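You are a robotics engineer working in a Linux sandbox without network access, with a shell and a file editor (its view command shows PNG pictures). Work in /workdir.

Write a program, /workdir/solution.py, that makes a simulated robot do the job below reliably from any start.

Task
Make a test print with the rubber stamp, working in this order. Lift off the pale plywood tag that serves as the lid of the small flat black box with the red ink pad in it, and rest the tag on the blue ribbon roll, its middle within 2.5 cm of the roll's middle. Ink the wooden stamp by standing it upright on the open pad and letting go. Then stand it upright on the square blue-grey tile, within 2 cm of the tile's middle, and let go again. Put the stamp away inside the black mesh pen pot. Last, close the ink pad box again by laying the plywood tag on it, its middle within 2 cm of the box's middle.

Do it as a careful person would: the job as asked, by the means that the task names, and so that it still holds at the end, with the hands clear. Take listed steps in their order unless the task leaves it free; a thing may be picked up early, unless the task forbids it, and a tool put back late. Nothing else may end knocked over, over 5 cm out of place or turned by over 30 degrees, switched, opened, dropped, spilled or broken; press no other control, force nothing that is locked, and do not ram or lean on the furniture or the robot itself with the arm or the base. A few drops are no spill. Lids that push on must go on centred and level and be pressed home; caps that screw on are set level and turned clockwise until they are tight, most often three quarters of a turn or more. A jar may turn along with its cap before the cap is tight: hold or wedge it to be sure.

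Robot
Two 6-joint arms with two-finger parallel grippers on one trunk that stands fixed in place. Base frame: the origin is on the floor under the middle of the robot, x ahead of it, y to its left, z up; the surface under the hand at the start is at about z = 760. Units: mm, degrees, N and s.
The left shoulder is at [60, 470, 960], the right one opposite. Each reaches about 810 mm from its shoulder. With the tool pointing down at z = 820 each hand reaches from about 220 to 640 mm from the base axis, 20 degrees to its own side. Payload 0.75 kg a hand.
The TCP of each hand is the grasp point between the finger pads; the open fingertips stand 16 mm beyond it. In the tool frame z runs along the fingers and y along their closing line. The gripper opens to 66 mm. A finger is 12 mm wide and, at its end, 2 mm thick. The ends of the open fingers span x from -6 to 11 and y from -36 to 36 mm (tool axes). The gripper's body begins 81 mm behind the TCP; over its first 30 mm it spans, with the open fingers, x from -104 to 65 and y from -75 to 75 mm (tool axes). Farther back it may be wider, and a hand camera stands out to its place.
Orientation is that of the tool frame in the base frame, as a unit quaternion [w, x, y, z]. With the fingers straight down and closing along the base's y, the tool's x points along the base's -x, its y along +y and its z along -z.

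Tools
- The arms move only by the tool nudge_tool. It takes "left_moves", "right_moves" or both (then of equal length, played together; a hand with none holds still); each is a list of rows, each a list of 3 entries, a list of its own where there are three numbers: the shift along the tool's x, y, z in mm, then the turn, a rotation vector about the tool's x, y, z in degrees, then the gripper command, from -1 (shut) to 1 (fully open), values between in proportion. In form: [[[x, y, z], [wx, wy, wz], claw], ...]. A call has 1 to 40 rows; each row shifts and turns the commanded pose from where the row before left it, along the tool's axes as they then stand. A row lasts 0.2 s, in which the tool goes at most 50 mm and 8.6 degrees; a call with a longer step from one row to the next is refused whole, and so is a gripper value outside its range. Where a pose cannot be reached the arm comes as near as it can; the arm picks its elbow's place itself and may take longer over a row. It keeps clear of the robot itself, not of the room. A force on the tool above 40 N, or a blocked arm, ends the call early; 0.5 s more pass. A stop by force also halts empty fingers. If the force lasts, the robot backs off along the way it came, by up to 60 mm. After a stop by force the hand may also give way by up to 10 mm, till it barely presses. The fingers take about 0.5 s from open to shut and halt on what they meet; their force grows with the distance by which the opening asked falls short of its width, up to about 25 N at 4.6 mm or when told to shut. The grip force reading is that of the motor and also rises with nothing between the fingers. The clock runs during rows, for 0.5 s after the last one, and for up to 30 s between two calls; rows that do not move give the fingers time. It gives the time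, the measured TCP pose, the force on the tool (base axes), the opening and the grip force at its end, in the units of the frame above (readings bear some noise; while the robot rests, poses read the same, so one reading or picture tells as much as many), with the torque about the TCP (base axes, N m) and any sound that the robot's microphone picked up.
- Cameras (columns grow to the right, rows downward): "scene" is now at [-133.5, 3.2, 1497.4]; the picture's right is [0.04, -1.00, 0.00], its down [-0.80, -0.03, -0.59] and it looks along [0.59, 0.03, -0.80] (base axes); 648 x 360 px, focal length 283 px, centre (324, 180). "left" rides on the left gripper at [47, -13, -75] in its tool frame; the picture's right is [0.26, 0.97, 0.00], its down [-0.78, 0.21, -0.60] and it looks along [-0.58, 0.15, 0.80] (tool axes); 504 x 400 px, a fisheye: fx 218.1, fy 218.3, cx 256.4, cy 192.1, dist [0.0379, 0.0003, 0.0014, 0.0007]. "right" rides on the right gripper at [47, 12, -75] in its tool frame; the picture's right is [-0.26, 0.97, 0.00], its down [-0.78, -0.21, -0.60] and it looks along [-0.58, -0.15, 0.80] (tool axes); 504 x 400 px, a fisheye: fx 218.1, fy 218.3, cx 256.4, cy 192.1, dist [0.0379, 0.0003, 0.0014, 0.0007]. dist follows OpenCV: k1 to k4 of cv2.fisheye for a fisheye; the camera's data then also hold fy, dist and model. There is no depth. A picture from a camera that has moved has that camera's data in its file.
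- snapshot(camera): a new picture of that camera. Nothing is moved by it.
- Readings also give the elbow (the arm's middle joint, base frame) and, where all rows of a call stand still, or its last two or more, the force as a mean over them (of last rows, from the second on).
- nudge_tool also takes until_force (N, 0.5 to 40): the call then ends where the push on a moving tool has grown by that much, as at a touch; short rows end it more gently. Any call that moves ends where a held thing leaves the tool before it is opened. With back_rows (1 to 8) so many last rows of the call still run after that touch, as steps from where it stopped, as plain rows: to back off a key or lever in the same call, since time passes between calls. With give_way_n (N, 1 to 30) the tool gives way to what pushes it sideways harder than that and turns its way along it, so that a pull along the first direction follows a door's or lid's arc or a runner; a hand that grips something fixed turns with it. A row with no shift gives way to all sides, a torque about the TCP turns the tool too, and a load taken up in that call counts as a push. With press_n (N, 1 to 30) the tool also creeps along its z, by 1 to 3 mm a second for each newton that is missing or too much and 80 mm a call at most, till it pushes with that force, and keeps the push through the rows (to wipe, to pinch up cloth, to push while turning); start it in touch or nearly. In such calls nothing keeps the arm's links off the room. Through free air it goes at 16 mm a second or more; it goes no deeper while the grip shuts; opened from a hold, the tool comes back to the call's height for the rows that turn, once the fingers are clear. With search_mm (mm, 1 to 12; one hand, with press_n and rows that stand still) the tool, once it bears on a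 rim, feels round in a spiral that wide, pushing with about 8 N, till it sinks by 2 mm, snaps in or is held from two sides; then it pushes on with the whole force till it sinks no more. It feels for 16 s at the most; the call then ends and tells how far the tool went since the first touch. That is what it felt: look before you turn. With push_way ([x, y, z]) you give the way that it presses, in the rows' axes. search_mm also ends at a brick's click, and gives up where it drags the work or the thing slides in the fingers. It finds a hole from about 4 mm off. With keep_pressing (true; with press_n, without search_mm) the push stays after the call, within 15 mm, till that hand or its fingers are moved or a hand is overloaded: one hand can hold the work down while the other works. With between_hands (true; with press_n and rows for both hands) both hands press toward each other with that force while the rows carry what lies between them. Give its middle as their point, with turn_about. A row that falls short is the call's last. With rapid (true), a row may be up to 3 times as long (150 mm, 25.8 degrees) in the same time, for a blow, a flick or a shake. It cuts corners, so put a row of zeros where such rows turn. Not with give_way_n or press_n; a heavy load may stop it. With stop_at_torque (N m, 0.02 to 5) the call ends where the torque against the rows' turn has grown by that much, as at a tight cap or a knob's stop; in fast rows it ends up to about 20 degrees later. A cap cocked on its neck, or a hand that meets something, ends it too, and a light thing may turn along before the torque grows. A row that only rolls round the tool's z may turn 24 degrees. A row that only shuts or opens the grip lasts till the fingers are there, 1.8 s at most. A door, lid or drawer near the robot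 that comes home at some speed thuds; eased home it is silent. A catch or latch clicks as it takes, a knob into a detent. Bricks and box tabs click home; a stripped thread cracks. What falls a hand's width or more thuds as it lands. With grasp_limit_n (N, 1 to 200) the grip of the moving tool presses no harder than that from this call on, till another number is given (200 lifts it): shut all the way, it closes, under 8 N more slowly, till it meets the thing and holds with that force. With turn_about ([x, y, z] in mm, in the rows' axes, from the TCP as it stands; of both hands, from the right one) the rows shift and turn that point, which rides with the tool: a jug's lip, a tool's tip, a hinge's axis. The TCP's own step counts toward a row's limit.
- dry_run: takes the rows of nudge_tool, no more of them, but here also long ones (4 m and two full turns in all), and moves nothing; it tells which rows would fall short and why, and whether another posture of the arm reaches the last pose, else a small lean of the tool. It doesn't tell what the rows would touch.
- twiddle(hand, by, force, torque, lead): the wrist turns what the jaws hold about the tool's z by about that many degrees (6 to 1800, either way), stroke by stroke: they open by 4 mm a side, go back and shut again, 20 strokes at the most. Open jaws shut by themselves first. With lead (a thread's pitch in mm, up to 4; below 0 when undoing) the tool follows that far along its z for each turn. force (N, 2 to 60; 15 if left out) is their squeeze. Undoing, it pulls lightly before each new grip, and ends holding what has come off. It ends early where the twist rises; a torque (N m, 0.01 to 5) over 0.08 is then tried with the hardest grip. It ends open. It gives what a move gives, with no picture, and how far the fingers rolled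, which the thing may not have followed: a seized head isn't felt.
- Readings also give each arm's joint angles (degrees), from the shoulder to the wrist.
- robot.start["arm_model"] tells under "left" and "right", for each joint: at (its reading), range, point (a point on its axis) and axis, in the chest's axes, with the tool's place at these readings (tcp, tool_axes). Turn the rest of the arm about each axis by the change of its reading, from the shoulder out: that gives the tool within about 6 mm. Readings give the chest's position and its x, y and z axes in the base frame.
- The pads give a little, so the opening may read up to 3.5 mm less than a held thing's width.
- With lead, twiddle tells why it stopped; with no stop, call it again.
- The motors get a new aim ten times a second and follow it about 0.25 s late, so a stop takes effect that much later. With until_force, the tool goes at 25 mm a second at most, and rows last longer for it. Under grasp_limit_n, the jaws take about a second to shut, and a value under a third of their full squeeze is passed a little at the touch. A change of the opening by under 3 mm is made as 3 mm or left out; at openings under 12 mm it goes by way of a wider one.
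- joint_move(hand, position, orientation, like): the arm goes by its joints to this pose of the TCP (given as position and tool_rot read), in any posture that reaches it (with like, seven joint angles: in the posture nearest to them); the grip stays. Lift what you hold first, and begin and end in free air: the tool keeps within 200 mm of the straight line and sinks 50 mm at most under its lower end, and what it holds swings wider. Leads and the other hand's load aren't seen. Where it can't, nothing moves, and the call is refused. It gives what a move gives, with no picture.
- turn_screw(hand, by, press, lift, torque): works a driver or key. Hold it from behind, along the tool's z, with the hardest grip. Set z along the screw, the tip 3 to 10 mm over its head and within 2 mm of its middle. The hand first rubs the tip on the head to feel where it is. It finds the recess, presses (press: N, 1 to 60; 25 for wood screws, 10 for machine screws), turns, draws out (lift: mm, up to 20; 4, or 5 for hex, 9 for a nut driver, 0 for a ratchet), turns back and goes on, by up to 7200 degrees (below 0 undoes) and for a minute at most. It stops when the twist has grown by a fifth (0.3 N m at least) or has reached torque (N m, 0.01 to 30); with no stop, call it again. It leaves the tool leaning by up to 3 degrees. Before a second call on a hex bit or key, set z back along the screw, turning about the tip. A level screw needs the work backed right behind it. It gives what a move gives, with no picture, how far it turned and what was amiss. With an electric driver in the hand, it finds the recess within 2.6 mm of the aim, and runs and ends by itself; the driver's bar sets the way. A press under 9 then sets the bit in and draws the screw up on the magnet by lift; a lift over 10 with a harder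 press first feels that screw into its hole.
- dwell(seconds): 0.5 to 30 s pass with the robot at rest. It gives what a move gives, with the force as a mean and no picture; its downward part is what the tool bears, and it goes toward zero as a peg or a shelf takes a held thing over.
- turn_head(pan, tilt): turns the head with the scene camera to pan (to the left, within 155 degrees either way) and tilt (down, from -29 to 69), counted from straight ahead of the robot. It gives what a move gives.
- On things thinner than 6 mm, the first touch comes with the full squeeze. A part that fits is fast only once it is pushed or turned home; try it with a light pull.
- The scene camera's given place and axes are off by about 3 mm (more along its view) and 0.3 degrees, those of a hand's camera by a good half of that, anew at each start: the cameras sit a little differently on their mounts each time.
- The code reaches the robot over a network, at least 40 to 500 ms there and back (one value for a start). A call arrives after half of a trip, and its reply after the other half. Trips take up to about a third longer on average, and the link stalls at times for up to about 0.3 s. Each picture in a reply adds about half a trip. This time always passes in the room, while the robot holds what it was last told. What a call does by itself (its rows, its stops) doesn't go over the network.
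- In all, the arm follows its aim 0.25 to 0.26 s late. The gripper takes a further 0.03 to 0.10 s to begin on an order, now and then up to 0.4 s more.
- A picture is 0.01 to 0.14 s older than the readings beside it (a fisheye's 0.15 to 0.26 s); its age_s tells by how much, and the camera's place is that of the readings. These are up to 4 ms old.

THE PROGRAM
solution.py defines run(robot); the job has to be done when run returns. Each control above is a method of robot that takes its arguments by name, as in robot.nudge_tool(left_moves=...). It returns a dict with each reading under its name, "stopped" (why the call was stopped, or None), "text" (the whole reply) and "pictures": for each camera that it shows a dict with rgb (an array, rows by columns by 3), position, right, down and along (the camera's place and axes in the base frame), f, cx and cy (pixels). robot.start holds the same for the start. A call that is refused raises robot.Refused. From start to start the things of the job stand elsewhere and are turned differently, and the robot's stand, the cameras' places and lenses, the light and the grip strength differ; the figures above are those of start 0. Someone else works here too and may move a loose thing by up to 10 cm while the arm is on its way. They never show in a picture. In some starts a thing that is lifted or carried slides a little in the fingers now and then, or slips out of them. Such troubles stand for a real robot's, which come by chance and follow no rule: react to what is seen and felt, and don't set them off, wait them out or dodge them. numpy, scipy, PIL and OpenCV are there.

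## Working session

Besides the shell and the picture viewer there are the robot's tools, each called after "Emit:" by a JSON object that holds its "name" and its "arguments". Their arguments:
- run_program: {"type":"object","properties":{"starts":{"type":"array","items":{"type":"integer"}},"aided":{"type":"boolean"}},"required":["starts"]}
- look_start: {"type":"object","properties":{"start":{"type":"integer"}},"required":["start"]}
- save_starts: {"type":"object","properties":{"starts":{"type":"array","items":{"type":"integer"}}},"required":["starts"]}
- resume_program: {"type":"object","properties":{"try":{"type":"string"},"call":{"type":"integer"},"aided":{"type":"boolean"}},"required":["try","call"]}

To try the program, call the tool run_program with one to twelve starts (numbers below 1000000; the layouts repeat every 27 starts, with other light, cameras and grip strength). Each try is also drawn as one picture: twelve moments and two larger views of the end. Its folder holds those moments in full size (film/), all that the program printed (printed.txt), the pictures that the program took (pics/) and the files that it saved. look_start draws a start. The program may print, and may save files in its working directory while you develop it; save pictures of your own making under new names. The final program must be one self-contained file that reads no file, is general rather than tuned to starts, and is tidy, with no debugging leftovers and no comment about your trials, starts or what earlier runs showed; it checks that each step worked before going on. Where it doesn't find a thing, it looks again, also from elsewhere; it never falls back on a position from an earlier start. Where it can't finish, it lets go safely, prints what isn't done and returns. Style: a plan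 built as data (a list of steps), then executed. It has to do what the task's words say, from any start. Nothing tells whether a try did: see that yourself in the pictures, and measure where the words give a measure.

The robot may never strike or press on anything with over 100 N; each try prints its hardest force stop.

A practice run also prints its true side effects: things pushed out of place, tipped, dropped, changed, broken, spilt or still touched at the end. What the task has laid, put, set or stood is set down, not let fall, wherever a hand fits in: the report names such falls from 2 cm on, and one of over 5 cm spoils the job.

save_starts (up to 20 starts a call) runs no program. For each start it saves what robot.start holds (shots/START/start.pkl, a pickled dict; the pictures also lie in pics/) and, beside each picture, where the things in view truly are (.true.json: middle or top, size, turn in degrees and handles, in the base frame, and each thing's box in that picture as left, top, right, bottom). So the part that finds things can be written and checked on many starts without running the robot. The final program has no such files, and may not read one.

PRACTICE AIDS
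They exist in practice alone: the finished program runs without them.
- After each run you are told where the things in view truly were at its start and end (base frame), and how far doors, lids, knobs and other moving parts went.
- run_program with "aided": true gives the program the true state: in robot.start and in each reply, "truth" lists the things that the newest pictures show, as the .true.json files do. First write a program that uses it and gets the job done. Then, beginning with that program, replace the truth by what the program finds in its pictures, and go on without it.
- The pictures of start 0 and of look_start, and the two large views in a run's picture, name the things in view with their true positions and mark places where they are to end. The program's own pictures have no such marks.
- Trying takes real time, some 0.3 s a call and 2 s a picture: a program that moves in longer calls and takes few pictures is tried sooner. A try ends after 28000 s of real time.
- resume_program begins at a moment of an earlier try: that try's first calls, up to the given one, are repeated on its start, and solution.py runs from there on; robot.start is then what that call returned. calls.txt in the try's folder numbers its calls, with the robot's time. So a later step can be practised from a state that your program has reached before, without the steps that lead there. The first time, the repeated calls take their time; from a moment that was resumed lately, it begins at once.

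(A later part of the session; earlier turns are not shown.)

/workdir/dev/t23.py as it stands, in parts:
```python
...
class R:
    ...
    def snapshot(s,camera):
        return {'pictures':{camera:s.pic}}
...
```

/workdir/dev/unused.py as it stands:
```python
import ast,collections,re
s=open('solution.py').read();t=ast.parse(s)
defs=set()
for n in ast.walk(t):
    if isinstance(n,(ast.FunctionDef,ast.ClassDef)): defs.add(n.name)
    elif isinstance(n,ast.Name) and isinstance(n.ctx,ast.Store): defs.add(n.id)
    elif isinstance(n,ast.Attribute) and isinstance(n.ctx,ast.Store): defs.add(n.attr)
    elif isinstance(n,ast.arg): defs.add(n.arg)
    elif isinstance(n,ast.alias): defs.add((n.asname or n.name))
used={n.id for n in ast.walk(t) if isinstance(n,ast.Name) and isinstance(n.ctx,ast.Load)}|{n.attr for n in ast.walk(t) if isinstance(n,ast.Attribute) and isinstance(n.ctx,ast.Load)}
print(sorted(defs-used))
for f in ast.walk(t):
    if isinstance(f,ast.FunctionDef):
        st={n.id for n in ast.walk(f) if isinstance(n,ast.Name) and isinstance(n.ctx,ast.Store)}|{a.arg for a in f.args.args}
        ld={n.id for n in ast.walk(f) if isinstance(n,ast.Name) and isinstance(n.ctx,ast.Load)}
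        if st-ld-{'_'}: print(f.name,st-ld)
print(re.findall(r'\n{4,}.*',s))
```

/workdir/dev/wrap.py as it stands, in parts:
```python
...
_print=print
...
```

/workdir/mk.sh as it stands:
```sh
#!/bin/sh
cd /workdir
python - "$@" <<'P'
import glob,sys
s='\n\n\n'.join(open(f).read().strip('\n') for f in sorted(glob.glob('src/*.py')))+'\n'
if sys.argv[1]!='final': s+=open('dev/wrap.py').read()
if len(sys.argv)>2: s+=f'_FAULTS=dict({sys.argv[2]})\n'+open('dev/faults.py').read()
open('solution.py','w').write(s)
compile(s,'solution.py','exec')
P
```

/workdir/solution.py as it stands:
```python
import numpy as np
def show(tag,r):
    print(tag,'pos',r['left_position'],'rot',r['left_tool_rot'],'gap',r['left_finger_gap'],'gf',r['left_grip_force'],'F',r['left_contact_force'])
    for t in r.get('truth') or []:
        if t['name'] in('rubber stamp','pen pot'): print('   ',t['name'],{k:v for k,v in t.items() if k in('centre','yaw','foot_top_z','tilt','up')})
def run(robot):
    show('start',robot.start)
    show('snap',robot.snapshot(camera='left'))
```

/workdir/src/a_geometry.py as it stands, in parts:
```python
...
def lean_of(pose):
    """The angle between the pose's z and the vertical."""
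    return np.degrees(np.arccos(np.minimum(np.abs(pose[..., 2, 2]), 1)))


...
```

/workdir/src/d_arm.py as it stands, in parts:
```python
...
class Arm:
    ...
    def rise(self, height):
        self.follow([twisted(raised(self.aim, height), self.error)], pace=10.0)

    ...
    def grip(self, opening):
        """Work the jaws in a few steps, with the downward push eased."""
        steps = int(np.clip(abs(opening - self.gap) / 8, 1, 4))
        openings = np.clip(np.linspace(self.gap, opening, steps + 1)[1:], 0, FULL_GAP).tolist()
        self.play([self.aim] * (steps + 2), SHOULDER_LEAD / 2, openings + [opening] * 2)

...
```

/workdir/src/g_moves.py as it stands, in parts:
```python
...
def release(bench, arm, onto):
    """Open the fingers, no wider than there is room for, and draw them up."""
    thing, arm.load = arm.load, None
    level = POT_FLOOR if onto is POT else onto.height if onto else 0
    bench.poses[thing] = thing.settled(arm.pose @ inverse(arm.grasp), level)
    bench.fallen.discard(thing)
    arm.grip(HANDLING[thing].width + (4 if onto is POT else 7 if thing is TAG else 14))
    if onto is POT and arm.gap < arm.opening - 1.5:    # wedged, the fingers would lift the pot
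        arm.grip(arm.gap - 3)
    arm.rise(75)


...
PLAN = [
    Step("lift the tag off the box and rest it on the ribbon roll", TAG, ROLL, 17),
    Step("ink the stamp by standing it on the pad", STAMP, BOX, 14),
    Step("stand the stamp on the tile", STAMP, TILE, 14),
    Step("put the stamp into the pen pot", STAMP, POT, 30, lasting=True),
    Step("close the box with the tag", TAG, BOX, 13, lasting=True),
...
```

Emit:
{"name": "resume_program", "arguments": {"try": "032_start426", "call": 224, "aided": true}}

```text
start 426: the program crashed; ended at 247 s after 1 calls; force stops 0; side effects: stamp is still touched; picture: runs/035_start426/film.png
truly, at the start (base frame, mm): plywood gift tag middle [430.0, 50.0, 776.0], turned 0.0 degrees; ribbon roll middle [279.0, 50.0, 772.0], turned -20.0 degrees; rubber stamp middle [364.0, -124.0, 792.0], turned -90.0 degrees; ink pad middle [430.0, 50.0, 767.0], turned 0.0 degrees; drip tile middle [558.0, 0.0, 763.0], turned -101.0 degrees; pen pot middle [359.0, 270.0, 809.0], turned 145.0 degrees; ribbon end middle [306.0, 58.0, 773.0], its own corners [[306.0, 40.0, 760.0], [300.0, 76.0, 760.0], [299.0, 76.0, 785.0], [306.0, 40.0, 785.0]], 16% lying open; flower heart middle [526.0, 479.0, 766.0], turned -7.0 degrees; flower heart middle [566.0, 448.0, 766.0], turned 0.0 degrees; ribbon flower middle [618.0, 244.0, 775.0], turned -90.0 degrees; lamp head middle [762.0, 337.0, 1133.0], turned to 0.0 degrees (shut 0.0, open 55.0); ribbon petal middle [675.0, 161.0, 762.0], its own corners [[674.0, 173.0, 761.0], [667.0, 156.0, 762.0], [678.0, 153.0, 761.0], [684.0, 166.0, 761.0]], 100% lying open; ribbon petal middle [697.0, 165.0, 762.0], its own corners [[684.0, 171.0, 760.0], [695.0, 155.0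, 762.0], [708.0, 159.0, 766.0], [695.0, 178.0, 763.0]], 100% lying open; ribbon petal middle [707.0, 171.0, 763.0], its own corners [[715.0, 165.0, 765.0], [713.0, 177.0, 764.0], [698.0, 183.0, 760.0], [703.0, 163.0, 762.0]], 100% lying open; glued petal middle [717.0, 236.0, 767.0], its own corners [[691.0, 236.0, 765.0], [733.0, 227.0, 772.0], [727.0, 244.0, 770.0], [708.0, 247.0, 766.0]], 100% lying open
truly, at the end (base frame, mm): plywood gift tag middle [275.0, 57.0, 787.0], turned -59.0 degrees; ribbon roll middle [279.0, 50.0, 772.0], turned -20.0 degrees; rubber stamp middle [365.0, 276.0, 797.0], turned 28.0 degrees; ink pad middle [430.0, 49.0, 767.0], turned 0.0 degrees; drip tile middle [558.0, 0.0, 763.0], turned -101.0 degrees; pen pot middle [359.0, 271.0, 809.0], turned 146.0 degrees; ribbon end middle [306.0, 58.0, 773.0], its own corners [[306.0, 40.0, 760.0], [300.0, 76.0, 760.0], [299.0, 76.0, 785.0], [306.0, 40.0, 785.0]], 16% lying open; flower heart middle [526.0, 479.0, 766.0], turned -7.0 degrees; flower heart middle [566.0, 448.0, 766.0], turned 0.0 degrees; ribbon flower middle [618.0, 244.0, 775.0], turned -90.0 degrees; glued petal middle [687.0, 200.0, 774.0], its own corners [[680.0, 209.0, 776.0], [688.0, 188.0, 782.0], [695.0, 187.0, 773.0], [689.0, 213.0, 765.0]], 74% lying open; glued petal middle [695.0, 246.0, 773.0], its own corners [[683.0, 228.0, 767.0], [710.0, 255.0, 773.0], [692.0, 251.0, 780.0], [681.0, 238.0, 776.0]], 81% lying open; ribbon petal middle [675.0, 161.0, 762.0], its own corners [[674.0, 173.0, 761.0], [667.0, 156.0, 762.0], [678.0, 153.0, 761.0], [684.0, 166.0, 761.0]], 100% lying open; ribbon petal middle [697.0, 165.0, 762.0], its own corners [[684.0, 171.0, 760.0], [695.0, 155.0, 762.0], [708.0, 159.0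, 766.0], [695.0, 178.0, 763.0]], 100% lying open; sponge middle [545.0, -280.0, 776.0]; glued petal middle [717.0, 236.0, 767.0], its own corners [[691.0, 236.0, 765.0], [733.0, 227.0, 772.0], [727.0, 244.0, 770.0], [708.0, 247.0, 766.0]], 100% lying open
truly, parts that move: lamp head turns from 0 (shut) to 55 (open) degrees: 0 at the start, 0 to 0 on the way, 0 at the end
start pos [365.0, 264.6, 840.1] rot [0.145, 0.315, 0.937, 0.047] gap 22.3 gf 9.7 F [2.4, -0.7, 1.3]
    rubber stamp {'centre': [365.0, 276.0, 797.0], 'yaw': 28.0, 'tilt': 1, 'foot_top_z': [764.0, 830.0]}
    pen pot {'centre': [359.0, 271.0, 809.0], 'yaw': 146.0, 'tilt': 0, 'foot_top_z': [760.0, 858.0]}
Traceback (most recent call last):
  File "solution.py", line 8, in run
    show('snap',robot.snapshot(camera='left'))
    ~~~~^^^^^^^^^^^^^^^^^^^^^^^^^^^^^^^^^^^^^^
  File "solution.py", line 3, in show
    print(tag,'pos',r['left_position'],'rot',r['left_tool_rot'],'gap',r['left_finger_gap'],'gf',r['left_grip_force'],'F',r['left_contact_force'])
                    ~^^^^^^^^^^^^^^^^^
KeyError: 'left_position'
```

Emit:
{"name": "resume_program", "arguments": {"try": "032_start426", "call": 225, "aided": true}}

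```text
start 426: the program crashed; ended at 250 s after 1 calls; force stops 0; side effects: stamp is still touched; picture: runs/036_start426/film.png
truly, at the start (base frame, mm): plywood gift tag middle [430.0, 50.0, 776.0], turned 0.0 degrees; ribbon roll middle [279.0, 50.0, 772.0], turned -20.0 degrees; rubber stamp middle [364.0, -124.0, 792.0], turned -90.0 degrees; ink pad middle [430.0, 50.0, 767.0], turned 0.0 degrees; drip tile middle [558.0, 0.0, 763.0], turned -101.0 degrees; pen pot middle [359.0, 270.0, 809.0], turned 145.0 degrees; ribbon end middle [306.0, 58.0, 773.0], its own corners [[306.0, 40.0, 760.0], [300.0, 76.0, 760.0], [299.0, 76.0, 785.0], [306.0, 40.0, 785.0]], 16% lying open; flower heart middle [526.0, 479.0, 766.0], turned -7.0 degrees; flower heart middle [566.0, 448.0, 766.0], turned 0.0 degrees; ribbon flower middle [618.0, 244.0, 775.0], turned -90.0 degrees; lamp head middle [762.0, 337.0, 1133.0], turned to 0.0 degrees (shut 0.0, open 55.0); ribbon petal middle [675.0, 161.0, 762.0], its own corners [[674.0, 173.0, 761.0], [667.0, 156.0, 762.0], [678.0, 153.0, 761.0], [684.0, 166.0, 761.0]], 100% lying open; ribbon petal middle [697.0, 165.0, 762.0], its own corners [[684.0, 171.0, 760.0], [695.0, 155.0, 762.0], [708.0, 159.0, 766.0], [695.0, 178.0, 763.0]], 100% lying open; ribbon petal middle [707.0, 171.0, 763.0], its own corners [[715.0, 165.0, 765.0], [713.0, 177.0, 764.0], [698.0, 183.0, 760.0], [703.0, 163.0, 762.0]], 100% lying open; glued petal middle [717.0, 236.0, 767.0], its own corners [[691.0, 236.0, 765.0], [733.0, 227.0, 772.0], [727.0, 244.0, 770.0], [708.0, 247.0, 766.0]], 100% lying open
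truly, at the end (base frame, mm): plywood gift tag middle [275.0, 57.0, 787.0], turned -59.0 degrees; ribbon roll middle [279.0, 50.0, 772.0], turned -20.0 degrees; rubber stamp middle [361.0, 277.0, 864.0], turned 27.0 degrees; ink pad middle [430.0, 49.0, 767.0], turned 0.0 degrees; drip tile middle [558.0, 0.0, 763.0], turned -101.0 degrees; pen pot middle [360.0, 272.0, 809.0], turned 146.0 degrees; ribbon end middle [306.0, 58.0, 773.0], its own corners [[306.0, 40.0, 760.0], [300.0, 76.0, 760.0], [299.0, 76.0, 785.0], [306.0, 40.0, 785.0]], 16% lying open; flower heart middle [526.0, 479.0, 766.0], turned -7.0 degrees; flower heart middle [566.0, 448.0, 766.0], turned 0.0 degrees; ribbon flower middle [618.0, 244.0, 775.0], turned -90.0 degrees; sponge middle [545.0, -280.0, 776.0]; glued petal middle [687.0, 200.0, 774.0], its own corners [[680.0, 209.0, 776.0], [688.0, 188.0, 782.0], [695.0, 187.0, 773.0], [689.0, 213.0, 765.0]], 74% lying open; glued petal middle [695.0, 246.0, 773.0], its own corners [[683.0, 228.0, 767.0], [710.0, 255.0, 773.0], [692.0, 251.0, 780.0], [681.0, 238.0, 776.0]], 81% lying open; ribbon petal middle [675.0, 161.0, 762.0], its own corners [[674.0, 173.0, 761.0], [667.0, 156.0, 762.0], [678.0, 153.0, 761.0], [684.0, 166.0, 761.0]], 100% lying open; glue gun plug middle [570.0, -600.0, 803.0], turned -90.0 degrees; ribbon petal middle [697.0, 165.0, 762.0], its own corners [[684.0, 171.0, 760.0], [695.0, 155.0, 762.0], [708.0, 159.0, 766.0], [695.0, 178.0, 763.0]], 100% lying open
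truly, parts that move: lamp head turns from 0 (shut) to 55 (open) degrees: 0 at the start, 0 to 0 on the way, 0 at the end
start pos [360.7, 267.7, 908.3] rot [0.14, 0.313, 0.938, 0.05] gap 21.7 gf 8.1 F [1.3, -0.3, -8.6]
    rubber stamp {'centre': [360.0, 278.0, 863.0], 'yaw': 27.0, 'tilt': 3, 'foot_top_z': [830.0, 897.0]}
    pen pot {'centre': [360.0, 272.0, 809.0], 'yaw': 146.0, 'tilt': 0, 'foot_top_z': [760.0, 858.0]}
Traceback (most recent call last):
  File "solution.py", line 8, in run
    show('snap',robot.snapshot(camera='left'))
    ~~~~^^^^^^^^^^^^^^^^^^^^^^^^^^^^^^^^^^^^^^
  File "solution.py", line 3, in show
    print(tag,'pos',r['left_position'],'rot',r['left_tool_rot'],'gap',r['left_finger_gap'],'gf',r['left_grip_force'],'F',r['left_contact_force'])
                    ~^^^^^^^^^^^^^^^^^
KeyError: 'left_position'
```

```bash
cd /workdir && cp -r src dev/src_v4 && grep -h "grip 29" runs/*/dbg.txt | awk '{print $4}' | sort -n | uniq -c | tr '\n' ';'; echo
python - <<'E'
f='src/g_moves.py';s=open(f).read()
old='''    arm.grip(HANDLING[thing].width + (4 if onto is POT else 7 if thing is TAG else 14))
    if onto is POT and arm.gap < arm.opening - 1.5:    # wedged, the fingers would lift the pot
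        arm.grip(arm.gap - 3)
    arm.rise(75)
'''
new='''    opening = HANDLING[thing].width + (4 if onto is POT else 7 if thing is TAG else 14)
    arm.grip(opening)
    for _ in range(3):
        if onto is not POT or arm.gap > opening - 1.5:
            break
        # Wedged in the rim, the fingers would lift the pot: ease them and open a little higher.
        arm.grip(arm.gap - 3)
        arm.rise(14)
        arm.grip(opening)
    arm.rise(75)
'''
assert s.count(old)==1
open(f,'w').write(s.replace(old,new))
E
cat > dev/wedgetest.py <<'E'

# ---- development only: drive the fingers onto the pot's rim so that they wedge
THROAT[2] -= 7
PLAN[:] = [PLAN[3]]
def _tr(arm,tag):
    r=arm.robot.snapshot(camera=arm.name)
    T={t['name']:t for t in r.get('truth') or []}
    _print(' ',tag,'gap',arm.gap,'z',round(arm.read[2,3]),*(f"{n[-5:]} foot {T[n]['foot_top_z'][0]:.0f} tilt {T[n]['tilt']}" for n in('rubber stamp','pen pot') if n in T))
_release=release
def release(bench,arm,onto):
    if onto is not POT: return _release(bench,arm,onto)
    g,r=arm.grip,arm.rise
    arm.grip=lambda o:(g(o),_tr(arm,f'grip {o:.1f}'));arm.rise=lambda h:(r(h),_tr(arm,f'rise {h}'))
    _tr(arm,f'lean {lean_of(arm.pose):.0f}')
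    try: _release(bench,arm,onto)
    finally: del arm.grip,arm.rise
E
./mk.sh dev && cat dev/wedgetest.py >> solution.py
```

```text
      1 20.5;      1 27.2;      2 27.4;      2 27.7;      1 27.9;      1 28.1;      2 28.3;      2 28.5;      3 28.6;      1 28.7;      3 28.8;      2 28.9;      6 29.0;      4 29.1;      4 29.2;      4 29.3;      3 29.4;      2 29.7;      1 29.8;
```

Emit:
{"name": "run_program", "arguments": {"starts": [426,424,404,414,412], "aided": true}}

```text
start 426: the program ran to its end; ended at 118 s after 112 calls; force stops 0; side effects: none; picture: runs/037_start426/film.png
truly, at the start (base frame, mm): plywood gift tag middle [430.0, 50.0, 776.0], turned 0.0 degrees; ribbon roll middle [279.0, 50.0, 772.0], turned -20.0 degrees; rubber stamp middle [364.0, -124.0, 792.0], turned -90.0 degrees; ink pad middle [430.0, 50.0, 767.0], turned 0.0 degrees; drip tile middle [558.0, 0.0, 763.0], turned -101.0 degrees; pen pot middle [359.0, 270.0, 809.0], turned 145.0 degrees; ribbon end middle [306.0, 58.0, 773.0], its own corners [[306.0, 40.0, 760.0], [300.0, 76.0, 760.0], [299.0, 76.0, 785.0], [306.0, 40.0, 785.0]], 16% lying open; flower heart middle [526.0, 479.0, 766.0], turned -7.0 degrees; flower heart middle [566.0, 448.0, 766.0], turned 0.0 degrees; ribbon flower middle [618.0, 244.0, 775.0], turned -90.0 degrees; lamp head middle [762.0, 337.0, 1133.0], turned to 0.0 degrees (shut 0.0, open 55.0); ribbon petal middle [675.0, 161.0, 762.0], its own corners [[674.0, 173.0, 761.0], [667.0, 156.0, 762.0], [678.0, 153.0, 761.0], [684.0, 166.0, 761.0]], 100% lying open; ribbon petal middle [697.0, 165.0, 762.0], its own corners [[684.0, 171.0, 760.0], [695.0, 155.0, 762.0], [708.0, 159.0, 766.0], [695.0, 178.0, 763.0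]], 100% lying open; ribbon petal middle [707.0, 171.0, 763.0], its own corners [[715.0, 165.0, 765.0], [713.0, 177.0, 764.0], [698.0, 183.0, 760.0], [703.0, 163.0, 762.0]], 100% lying open; glued petal middle [717.0, 236.0, 767.0], its own corners [[691.0, 236.0, 765.0], [733.0, 227.0, 772.0], [727.0, 244.0, 770.0], [708.0, 247.0, 766.0]], 100% lying open
truly, at the end (base frame, mm): plywood gift tag middle [430.0, 50.0, 776.0], turned 0.0 degrees; ribbon roll middle [279.0, 50.0, 772.0], turned -20.0 degrees; rubber stamp middle [356.0, 278.0, 796.0], turned -29.0 degrees; ink pad middle [430.0, 50.0, 767.0], turned 0.0 degrees; drip tile middle [558.0, 0.0, 763.0], turned -101.0 degrees; pen pot middle [356.0, 271.0, 809.0], turned 146.0 degrees; flower heart middle [526.0, 479.0, 766.0], turned -7.0 degrees; sponge middle [545.0, -280.0, 776.0]; flower heart middle [566.0, 448.0, 766.0], turned 0.0 degrees; glue gun plug middle [570.0, -600.0, 803.0], turned -90.0 degrees; glued petal middle [636.0, 635.0, 967.0], its own corners [[633.0, 627.0, 959.0], [639.0, 627.0, 979.0], [638.0, 643.0, 979.0], [633.0, 643.0, 959.0]], 38% lying open; hot glue stick middle [658.0, -295.0, 767.0], turned 0.0 degrees; ribbon flower middle [618.0, 244.0, 775.0], turned -90.0 degrees
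truly, parts that move: lamp head turns from 0 (shut) to 55 (open) degrees: 0 at the start, 0 to 0 on the way, 0 at the end
  lean 2 gap 22.9 z 832 stamp foot 777 tilt 2 n pot foot 760 tilt 0
  grip 29.0 gap 23.3 z 832 stamp foot 777 tilt 2 n pot foot 760 tilt 0
  grip 20.3 gap 23.2 z 832 stamp foot 776 tilt 2 n pot foot 760 tilt 0
  rise 14 gap 23.2 z 840 stamp foot 785 tilt 2 n pot foot 760 tilt 0
  grip 29.0 gap 29.2 z 841 stamp foot 764 tilt 0 n pot foot 760 tilt 0
  rise 75 gap 29.2 z 913 stamp foot 764 tilt 0 n pot foot 760 tilt 0
Done: put the stamp into the pen pot

start 424: the program ran to its end; ended at 66 s after 65 calls; force stops 0; side effects: none; picture: runs/037_start424/film.png
truly, at the start (base frame, mm): plywood gift tag middle [430.0, 0.0, 776.0], turned 0.0 degrees; ribbon roll middle [322.0, 58.0, 772.0], turned -73.0 degrees; rubber stamp middle [338.0, -57.0, 792.0], turned -90.0 degrees; ink pad middle [430.0, 0.0, 767.0], turned 0.0 degrees; drip tile middle [391.0, -260.0, 763.0], turned 53.0 degrees; pen pot middle [441.0, 184.0, 809.0], turned 47.0 degrees; ribbon end middle [345.0, 42.0, 773.0], its own corners [[331.0, 30.0, 760.0], [355.0, 57.0, 760.0], [355.0, 58.0, 785.0], [331.0, 30.0, 785.0]], 17% lying open; ribbon offcut middle [576.0, -249.0, 761.0], its own corners [[560.0, -239.0, 762.0], [565.0, -258.0, 762.0], [590.0, -253.0, 761.0], [588.0, -245.0, 761.0]], 100% lying open; sponge middle [545.0, -330.0, 776.0]; ribbon flower middle [618.0, 194.0, 775.0], turned -90.0 degrees; flower heart middle [526.0, 429.0, 766.0], turned -7.0 degrees; flower heart middle [566.0, 398.0, 766.0], turned 0.0 degrees
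truly, at the end (base frame, mm): plywood gift tag middle [430.0, 0.0, 776.0], turned 0.0 degrees; ribbon roll middle [322.0, 58.0, 772.0], turned -73.0 degrees; rubber stamp middle [441.0, 180.0, 796.0], turned -67.0 degrees; ink pad middle [430.0, 0.0, 767.0], turned 0.0 degrees; drip tile middle [391.0, -260.0, 763.0], turned 53.0 degrees; pen pot middle [437.0, 187.0, 809.0], turned 46.0 degrees; flower heart middle [526.0, 429.0, 766.0], turned -7.0 degrees; sponge middle [545.0, -330.0, 776.0]; flower heart middle [566.0, 398.0, 766.0], turned 0.0 degrees; glued petal middle [636.0, 585.0, 967.0], its own corners [[633.0, 577.0, 959.0], [639.0, 577.0, 979.0], [638.0, 593.0, 979.0], [633.0, 593.0, 959.0]], 38% lying open; ribbon offcut middle [611.0, 494.0, 761.0], its own corners [[615.0, 511.0, 762.0], [602.0, 503.0, 762.0], [611.0, 479.0, 761.0], [616.0, 482.0, 761.0]], 100% lying open; glue gun plug middle [570.0, -650.0, 803.0], turned -90.0 degrees; hot glue stick middle [658.0, -345.0, 767.0], turned 0.0 degrees; ribbon end middle [345.0, 42.0, 773.0], its own corners [[331.0, 30.0, 760.0], [355.0, 57.0, 760.0], [355.0, 58.0, 785.0], [331.0, 30.0, 785.0]], 17% lying open; hot glue stick middle [672.0, -345.0, 767.0], turned 0.0 degrees
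  lean 13 gap 24.1 z 833 stamp foot 775 tilt 2 n pot foot 760 tilt 0
  grip 29.0 gap 24.5 z 833 stamp foot 775 tilt 2 n pot foot 760 tilt 0
  grip 21.5 gap 24.5 z 833 stamp foot 775 tilt 2 n pot foot 760 tilt 0
  rise 14 gap 24.5 z 833 stamp foot 775 tilt 2 n pot foot 760 tilt 0
  grip 29.0 gap 28.4 z 836 stamp foot 764 tilt 1 n pot foot 760 tilt 0
  rise 75 gap 28.4 z 906 stamp foot 764 tilt 0 n pot foot 760 tilt 0
Done: put the stamp into the pen pot

start 404: the program ran to its end; ended at 66 s after 73 calls; force stops 0; side effects: none; picture: runs/037_start404/film.png
truly, at the start (base frame, mm): plywood gift tag middle [430.0, 50.0, 776.0], turned 0.0 degrees; ribbon roll middle [299.0, 70.0, 772.0], turned 23.0 degrees; rubber stamp middle [278.0, -62.0, 792.0], turned -90.0 degrees; ink pad middle [430.0, 50.0, 767.0], turned 0.0 degrees; drip tile middle [419.0, -71.0, 763.0], turned -67.0 degrees; pen pot middle [407.0, 165.0, 809.0], turned -12.0 degrees; ribbon end middle [312.0, 94.0, 773.0], its own corners [[326.0, 81.0, 760.0], [296.0, 103.0, 760.0], [296.0, 103.0, 785.0], [326.0, 81.0, 785.0]], 17% lying open; sponge middle [545.0, -280.0, 776.0]; ribbon offcut middle [576.0, -198.0, 761.0], its own corners [[560.0, -188.0, 762.0], [566.0, -208.0, 762.0], [590.0, -203.0, 761.0], [588.0, -195.0, 761.0]], 100% lying open; ribbon flower middle [618.0, 244.0, 775.0], turned -90.0 degrees; flower heart middle [526.0, 479.0, 766.0], turned -7.0 degrees
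truly, at the end (base frame, mm): plywood gift tag middle [430.0, 50.0, 776.0], turned 0.0 degrees; ribbon roll middle [299.0, 70.0, 772.0], turned 23.0 degrees; rubber stamp middle [413.0, 176.0, 796.0], turned -56.0 degrees; ink pad middle [430.0, 50.0, 767.0], turned 0.0 degrees; drip tile middle [419.0, -71.0, 763.0], turned -67.0 degrees; pen pot middle [403.0, 169.0, 809.0], turned -13.0 degrees; flower heart middle [526.0, 479.0, 766.0], turned -7.0 degrees; flower heart middle [566.0, 448.0, 766.0], turned 0.0 degrees; sponge middle [545.0, -280.0, 776.0]; ribbon end middle [312.0, 94.0, 773.0], its own corners [[326.0, 81.0, 760.0], [296.0, 103.0, 760.0], [296.0, 103.0, 785.0], [326.0, 81.0, 785.0]], 17% lying open; glue gun plug middle [570.0, -600.0, 803.0], turned -90.0 degrees; glued petal middle [636.0, 635.0, 967.0], its own corners [[633.0, 627.0, 959.0], [639.0, 627.0, 979.0], [638.0, 643.0, 979.0], [633.0, 643.0, 959.0]], 38% lying open; ribbon flower middle [618.0, 244.0, 775.0], turned -90.0 degrees; hot glue stick middle [658.0, -295.0, 767.0], turned 0.0 degrees
truly, parts that move: lamp head turns from 0 (shut) to 55 (open) degrees: 0 at the start, 0 to 0 on the way, 0 at the end
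  lean 6 gap 22.8 z 834 stamp foot 779 tilt 2 n pot foot 760 tilt 0
  grip 29.0 gap 24.0 z 835 stamp foot 778 tilt 2 n pot foot 760 tilt 0
  grip 21.0 gap 23.2 z 834 stamp foot 777 tilt 2 n pot foot 760 tilt 0
  rise 14 gap 23.2 z 835 stamp foot 778 tilt 1 n pot foot 760 tilt 0
  grip 29.0 gap 26.0 z 836 stamp foot 764 tilt 14 n pot foot 760 tilt 1
  grip 23.0 gap 24.4 z 837 stamp foot 764 tilt 12 n pot foot 760 tilt 0
  rise 14 gap 24.0 z 847 stamp foot 773 tilt 11 n pot foot 760 tilt 0
  grip 29.0 gap 28.8 z 848 stamp foot 764 tilt 0 n pot foot 760 tilt 0
  rise 75 gap 28.8 z 922 stamp foot 764 tilt 0 n pot foot 760 tilt 0
Done: put the stamp into the pen pot

start 414: the program ran to its end; ended at 71 s after 69 calls; force stops 0; side effects: none; picture: runs/037_start414/film.png
truly, at the start (base frame, mm): plywood gift tag middle [430.0, 50.0, 776.0], turned 0.0 degrees; ribbon roll middle [295.0, 114.0, 772.0], turned -79.0 degrees; rubber stamp middle [327.0, -77.0, 792.0], turned -90.0 degrees; ink pad middle [430.0, 50.0, 767.0], turned 0.0 degrees; drip tile middle [499.0, -64.0, 763.0], turned -36.0 degrees; pen pot middle [438.0, 308.0, 809.0], turned 45.0 degrees; ribbon end middle [316.0, 96.0, 773.0], its own corners [[301.0, 85.0, 760.0], [328.0, 110.0, 760.0], [328.0, 111.0, 785.0], [301.0, 85.0, 785.0]], 15% lying open; ribbon offcut middle [576.0, -198.0, 761.0], its own corners [[560.0, -188.0, 762.0], [566.0, -208.0, 762.0], [590.0, -203.0, 761.0], [588.0, -195.0, 761.0]], 100% lying open; sponge middle [545.0, -280.0, 776.0]; ribbon flower middle [618.0, 244.0, 775.0], turned -90.0 degrees
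truly, at the end (base frame, mm): plywood gift tag middle [430.0, 50.0, 776.0], turned 0.0 degrees; ribbon roll middle [295.0, 114.0, 772.0], turned -79.0 degrees; rubber stamp middle [435.0, 309.0, 796.0], turned -68.0 degrees; ink pad middle [430.0, 50.0, 767.0], turned 0.0 degrees; drip tile middle [499.0, -64.0, 763.0], turned -36.0 degrees; pen pot middle [432.0, 308.0, 809.0], turned 44.0 degrees; flower heart middle [526.0, 479.0, 766.0], turned -7.0 degrees; sponge middle [545.0, -280.0, 776.0]; flower heart middle [566.0, 448.0, 766.0], turned 0.0 degrees; ribbon end middle [316.0, 96.0, 773.0], its own corners [[301.0, 85.0, 760.0], [328.0, 110.0, 760.0], [328.0, 111.0, 785.0], [301.0, 85.0, 785.0]], 15% lying open; glue gun plug middle [570.0, -600.0, 803.0], turned -90.0 degrees; finished flower middle [621.0, 635.0, 868.0], turned -90.0 degrees; glued petal middle [636.0, 635.0, 967.0], its own corners [[633.0, 627.0, 959.0], [639.0, 627.0, 979.0], [638.0, 643.0, 979.0], [633.0, 643.0, 959.0]], 38% lying open; ribbon offcut middle [611.0, 544.0, 761.0], its own corners [[614.0, 561.0, 762.0], [602.0, 553.0, 762.0], [610.0, 529.0, 761.0], [615.0, 532.0, 761.0]], 100% lying open; hot glue stick middle [658.0, -295.0, 767.0], turned 0.0 degrees; ribbon flower middle [618.0, 244.0, 775.0], turned -90.0 degrees
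truly, parts that move: lamp head turns from 0 (shut) to 55 (open) degrees: 0 at the start, 0 to 0 on the way, 0 at the end
  lean 15 gap 23.9 z 836 stamp foot 775 tilt 2 n pot foot 760 tilt 0
  grip 29.0 gap 23.9 z 836 stamp foot 775 tilt 2 n pot foot 760 tilt 0
  grip 20.9 gap 23.9 z 836 stamp foot 775 tilt 2 n pot foot 760 tilt 0
  rise 14 gap 24.1 z 839 stamp foot 777 tilt 3 n pot foot 760 tilt 0
  grip 29.0 gap 29.5 z 842 stamp foot 764 tilt 1 n pot foot 760 tilt 0
  rise 75 gap 29.5 z 912 stamp foot 764 tilt 0 n pot foot 760 tilt 0
Done: put the stamp into the pen pot

start 412: the program ran to its end; ended at 92 s after 67 calls; force stops 0; side effects: none; picture: runs/037_start412/film.png
truly, at the start (base frame, mm): plywood gift tag middle [430.0, 50.0, 776.0], turned 0.0 degrees; ribbon roll middle [269.0, 42.0, 772.0], turned 5.0 degrees; rubber stamp middle [241.0, -89.0, 792.0], turned -90.0 degrees; ink pad middle [430.0, 50.0, 767.0], turned 0.0 degrees; drip tile middle [368.0, -144.0, 763.0], turned 18.0 degrees; pen pot middle [352.0, 261.0, 809.0], turned -14.0 degrees; ribbon end middle [289.0, 61.0, 773.0], its own corners [[298.0, 44.0, 760.0], [276.0, 74.0, 760.0], [276.0, 74.0, 785.0], [298.0, 44.0, 785.0]], 17% lying open; sponge middle [545.0, -280.0, 776.0]; ribbon offcut middle [576.0, -198.0, 761.0], its own corners [[560.0, -188.0, 762.0], [566.0, -208.0, 762.0], [590.0, -203.0, 761.0], [588.0, -195.0, 761.0]], 100% lying open; flower heart middle [526.0, 479.0, 766.0], turned -7.0 degrees; ribbon flower middle [618.0, 244.0, 775.0], turned -90.0 degrees; flower heart middle [566.0, 448.0, 766.0], turned 0.0 degrees; lamp head middle [762.0, 337.0, 1133.0], turned to 0.0 degrees (shut 0.0, open 55.0); ribbon petal middle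 [675.0, 161.0, 762.0], its own corners [[674.0, 173.0, 761.0], [667.0, 156.0, 762.0], [678.0, 153.0, 761.0], [684.0, 166.0, 761.0]], 100% lying open; ribbon petal middle [697.0, 165.0, 762.0], its own corners [[684.0, 171.0, 760.0], [695.0, 155.0, 762.0], [708.0, 159.0, 766.0], [695.0, 178.0, 763.0]], 100% lying open
truly, at the end (base frame, mm): plywood gift tag middle [430.0, 50.0, 776.0], turned 0.0 degrees; ribbon roll middle [269.0, 42.0, 772.0], turned 5.0 degrees; rubber stamp middle [350.0, 259.0, 796.0], turned -25.0 degrees; ink pad middle [430.0, 50.0, 767.0], turned 0.0 degrees; drip tile middle [368.0, -144.0, 763.0], turned 18.0 degrees; pen pot middle [349.0, 263.0, 809.0], turned -15.0 degrees; flower heart middle [526.0, 479.0, 766.0], turned -7.0 degrees; sponge middle [545.0, -280.0, 776.0]; flower heart middle [566.0, 448.0, 766.0], turned 0.0 degrees; glue gun plug middle [570.0, -600.0, 803.0], turned -90.0 degrees; hot glue stick middle [658.0, -295.0, 767.0], turned 0.0 degrees
truly, parts that move: lamp head turns from 0 (shut) to 55 (open) degrees: 0 at the start, 0 to 0 on the way, 0 at the end
  lean 13 gap 24.0 z 835 stamp foot 777 tilt 2 n pot foot 760 tilt 0
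  grip 29.0 gap 24.8 z 835 stamp foot 777 tilt 2 n pot foot 760 tilt 0
  grip 21.8 gap 24.5 z 835 stamp foot 777 tilt 2 n pot foot 760 tilt 0
  rise 14 gap 24.5 z 837 stamp foot 780 tilt 0 n pot foot 760 tilt 0
  grip 29.0 gap 29.5 z 840 stamp foot 764 tilt 0 n pot foot 760 tilt 0
  rise 75 gap 29.5 z 911 stamp foot 764 tilt 0 n pot foot 760 tilt 0
Done: put the stamp into the pen pot
```

```bash
cd /workdir && ./mk.sh final && awk 'length>100' solution.py && python dev/unused.py && diff dev/final_v4.py solution.py; grep -c "development only" solution.py; cp solution.py dev/final_v5.py
```

```text
['_', 'run']
[]
1209,1210c1209,1214
<     arm.grip(HANDLING[thing].width + (4 if onto is POT else 7 if thing is TAG else 14))
<     if onto is POT and arm.gap < arm.opening - 1.5:    # wedged, the fingers would lift the pot
---
>     opening = HANDLING[thing].width + (4 if onto is POT else 7 if thing is TAG else 14)
>     arm.grip(opening)
>     for _ in range(3):
>         if onto is not POT or arm.gap > opening - 1.5:
>             break
>         # Wedged in the rim, the fingers would lift the pot: ease them and open a little higher.
1211a1216,1217
>         arm.rise(14)
>         arm.grip(opening)
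0
```

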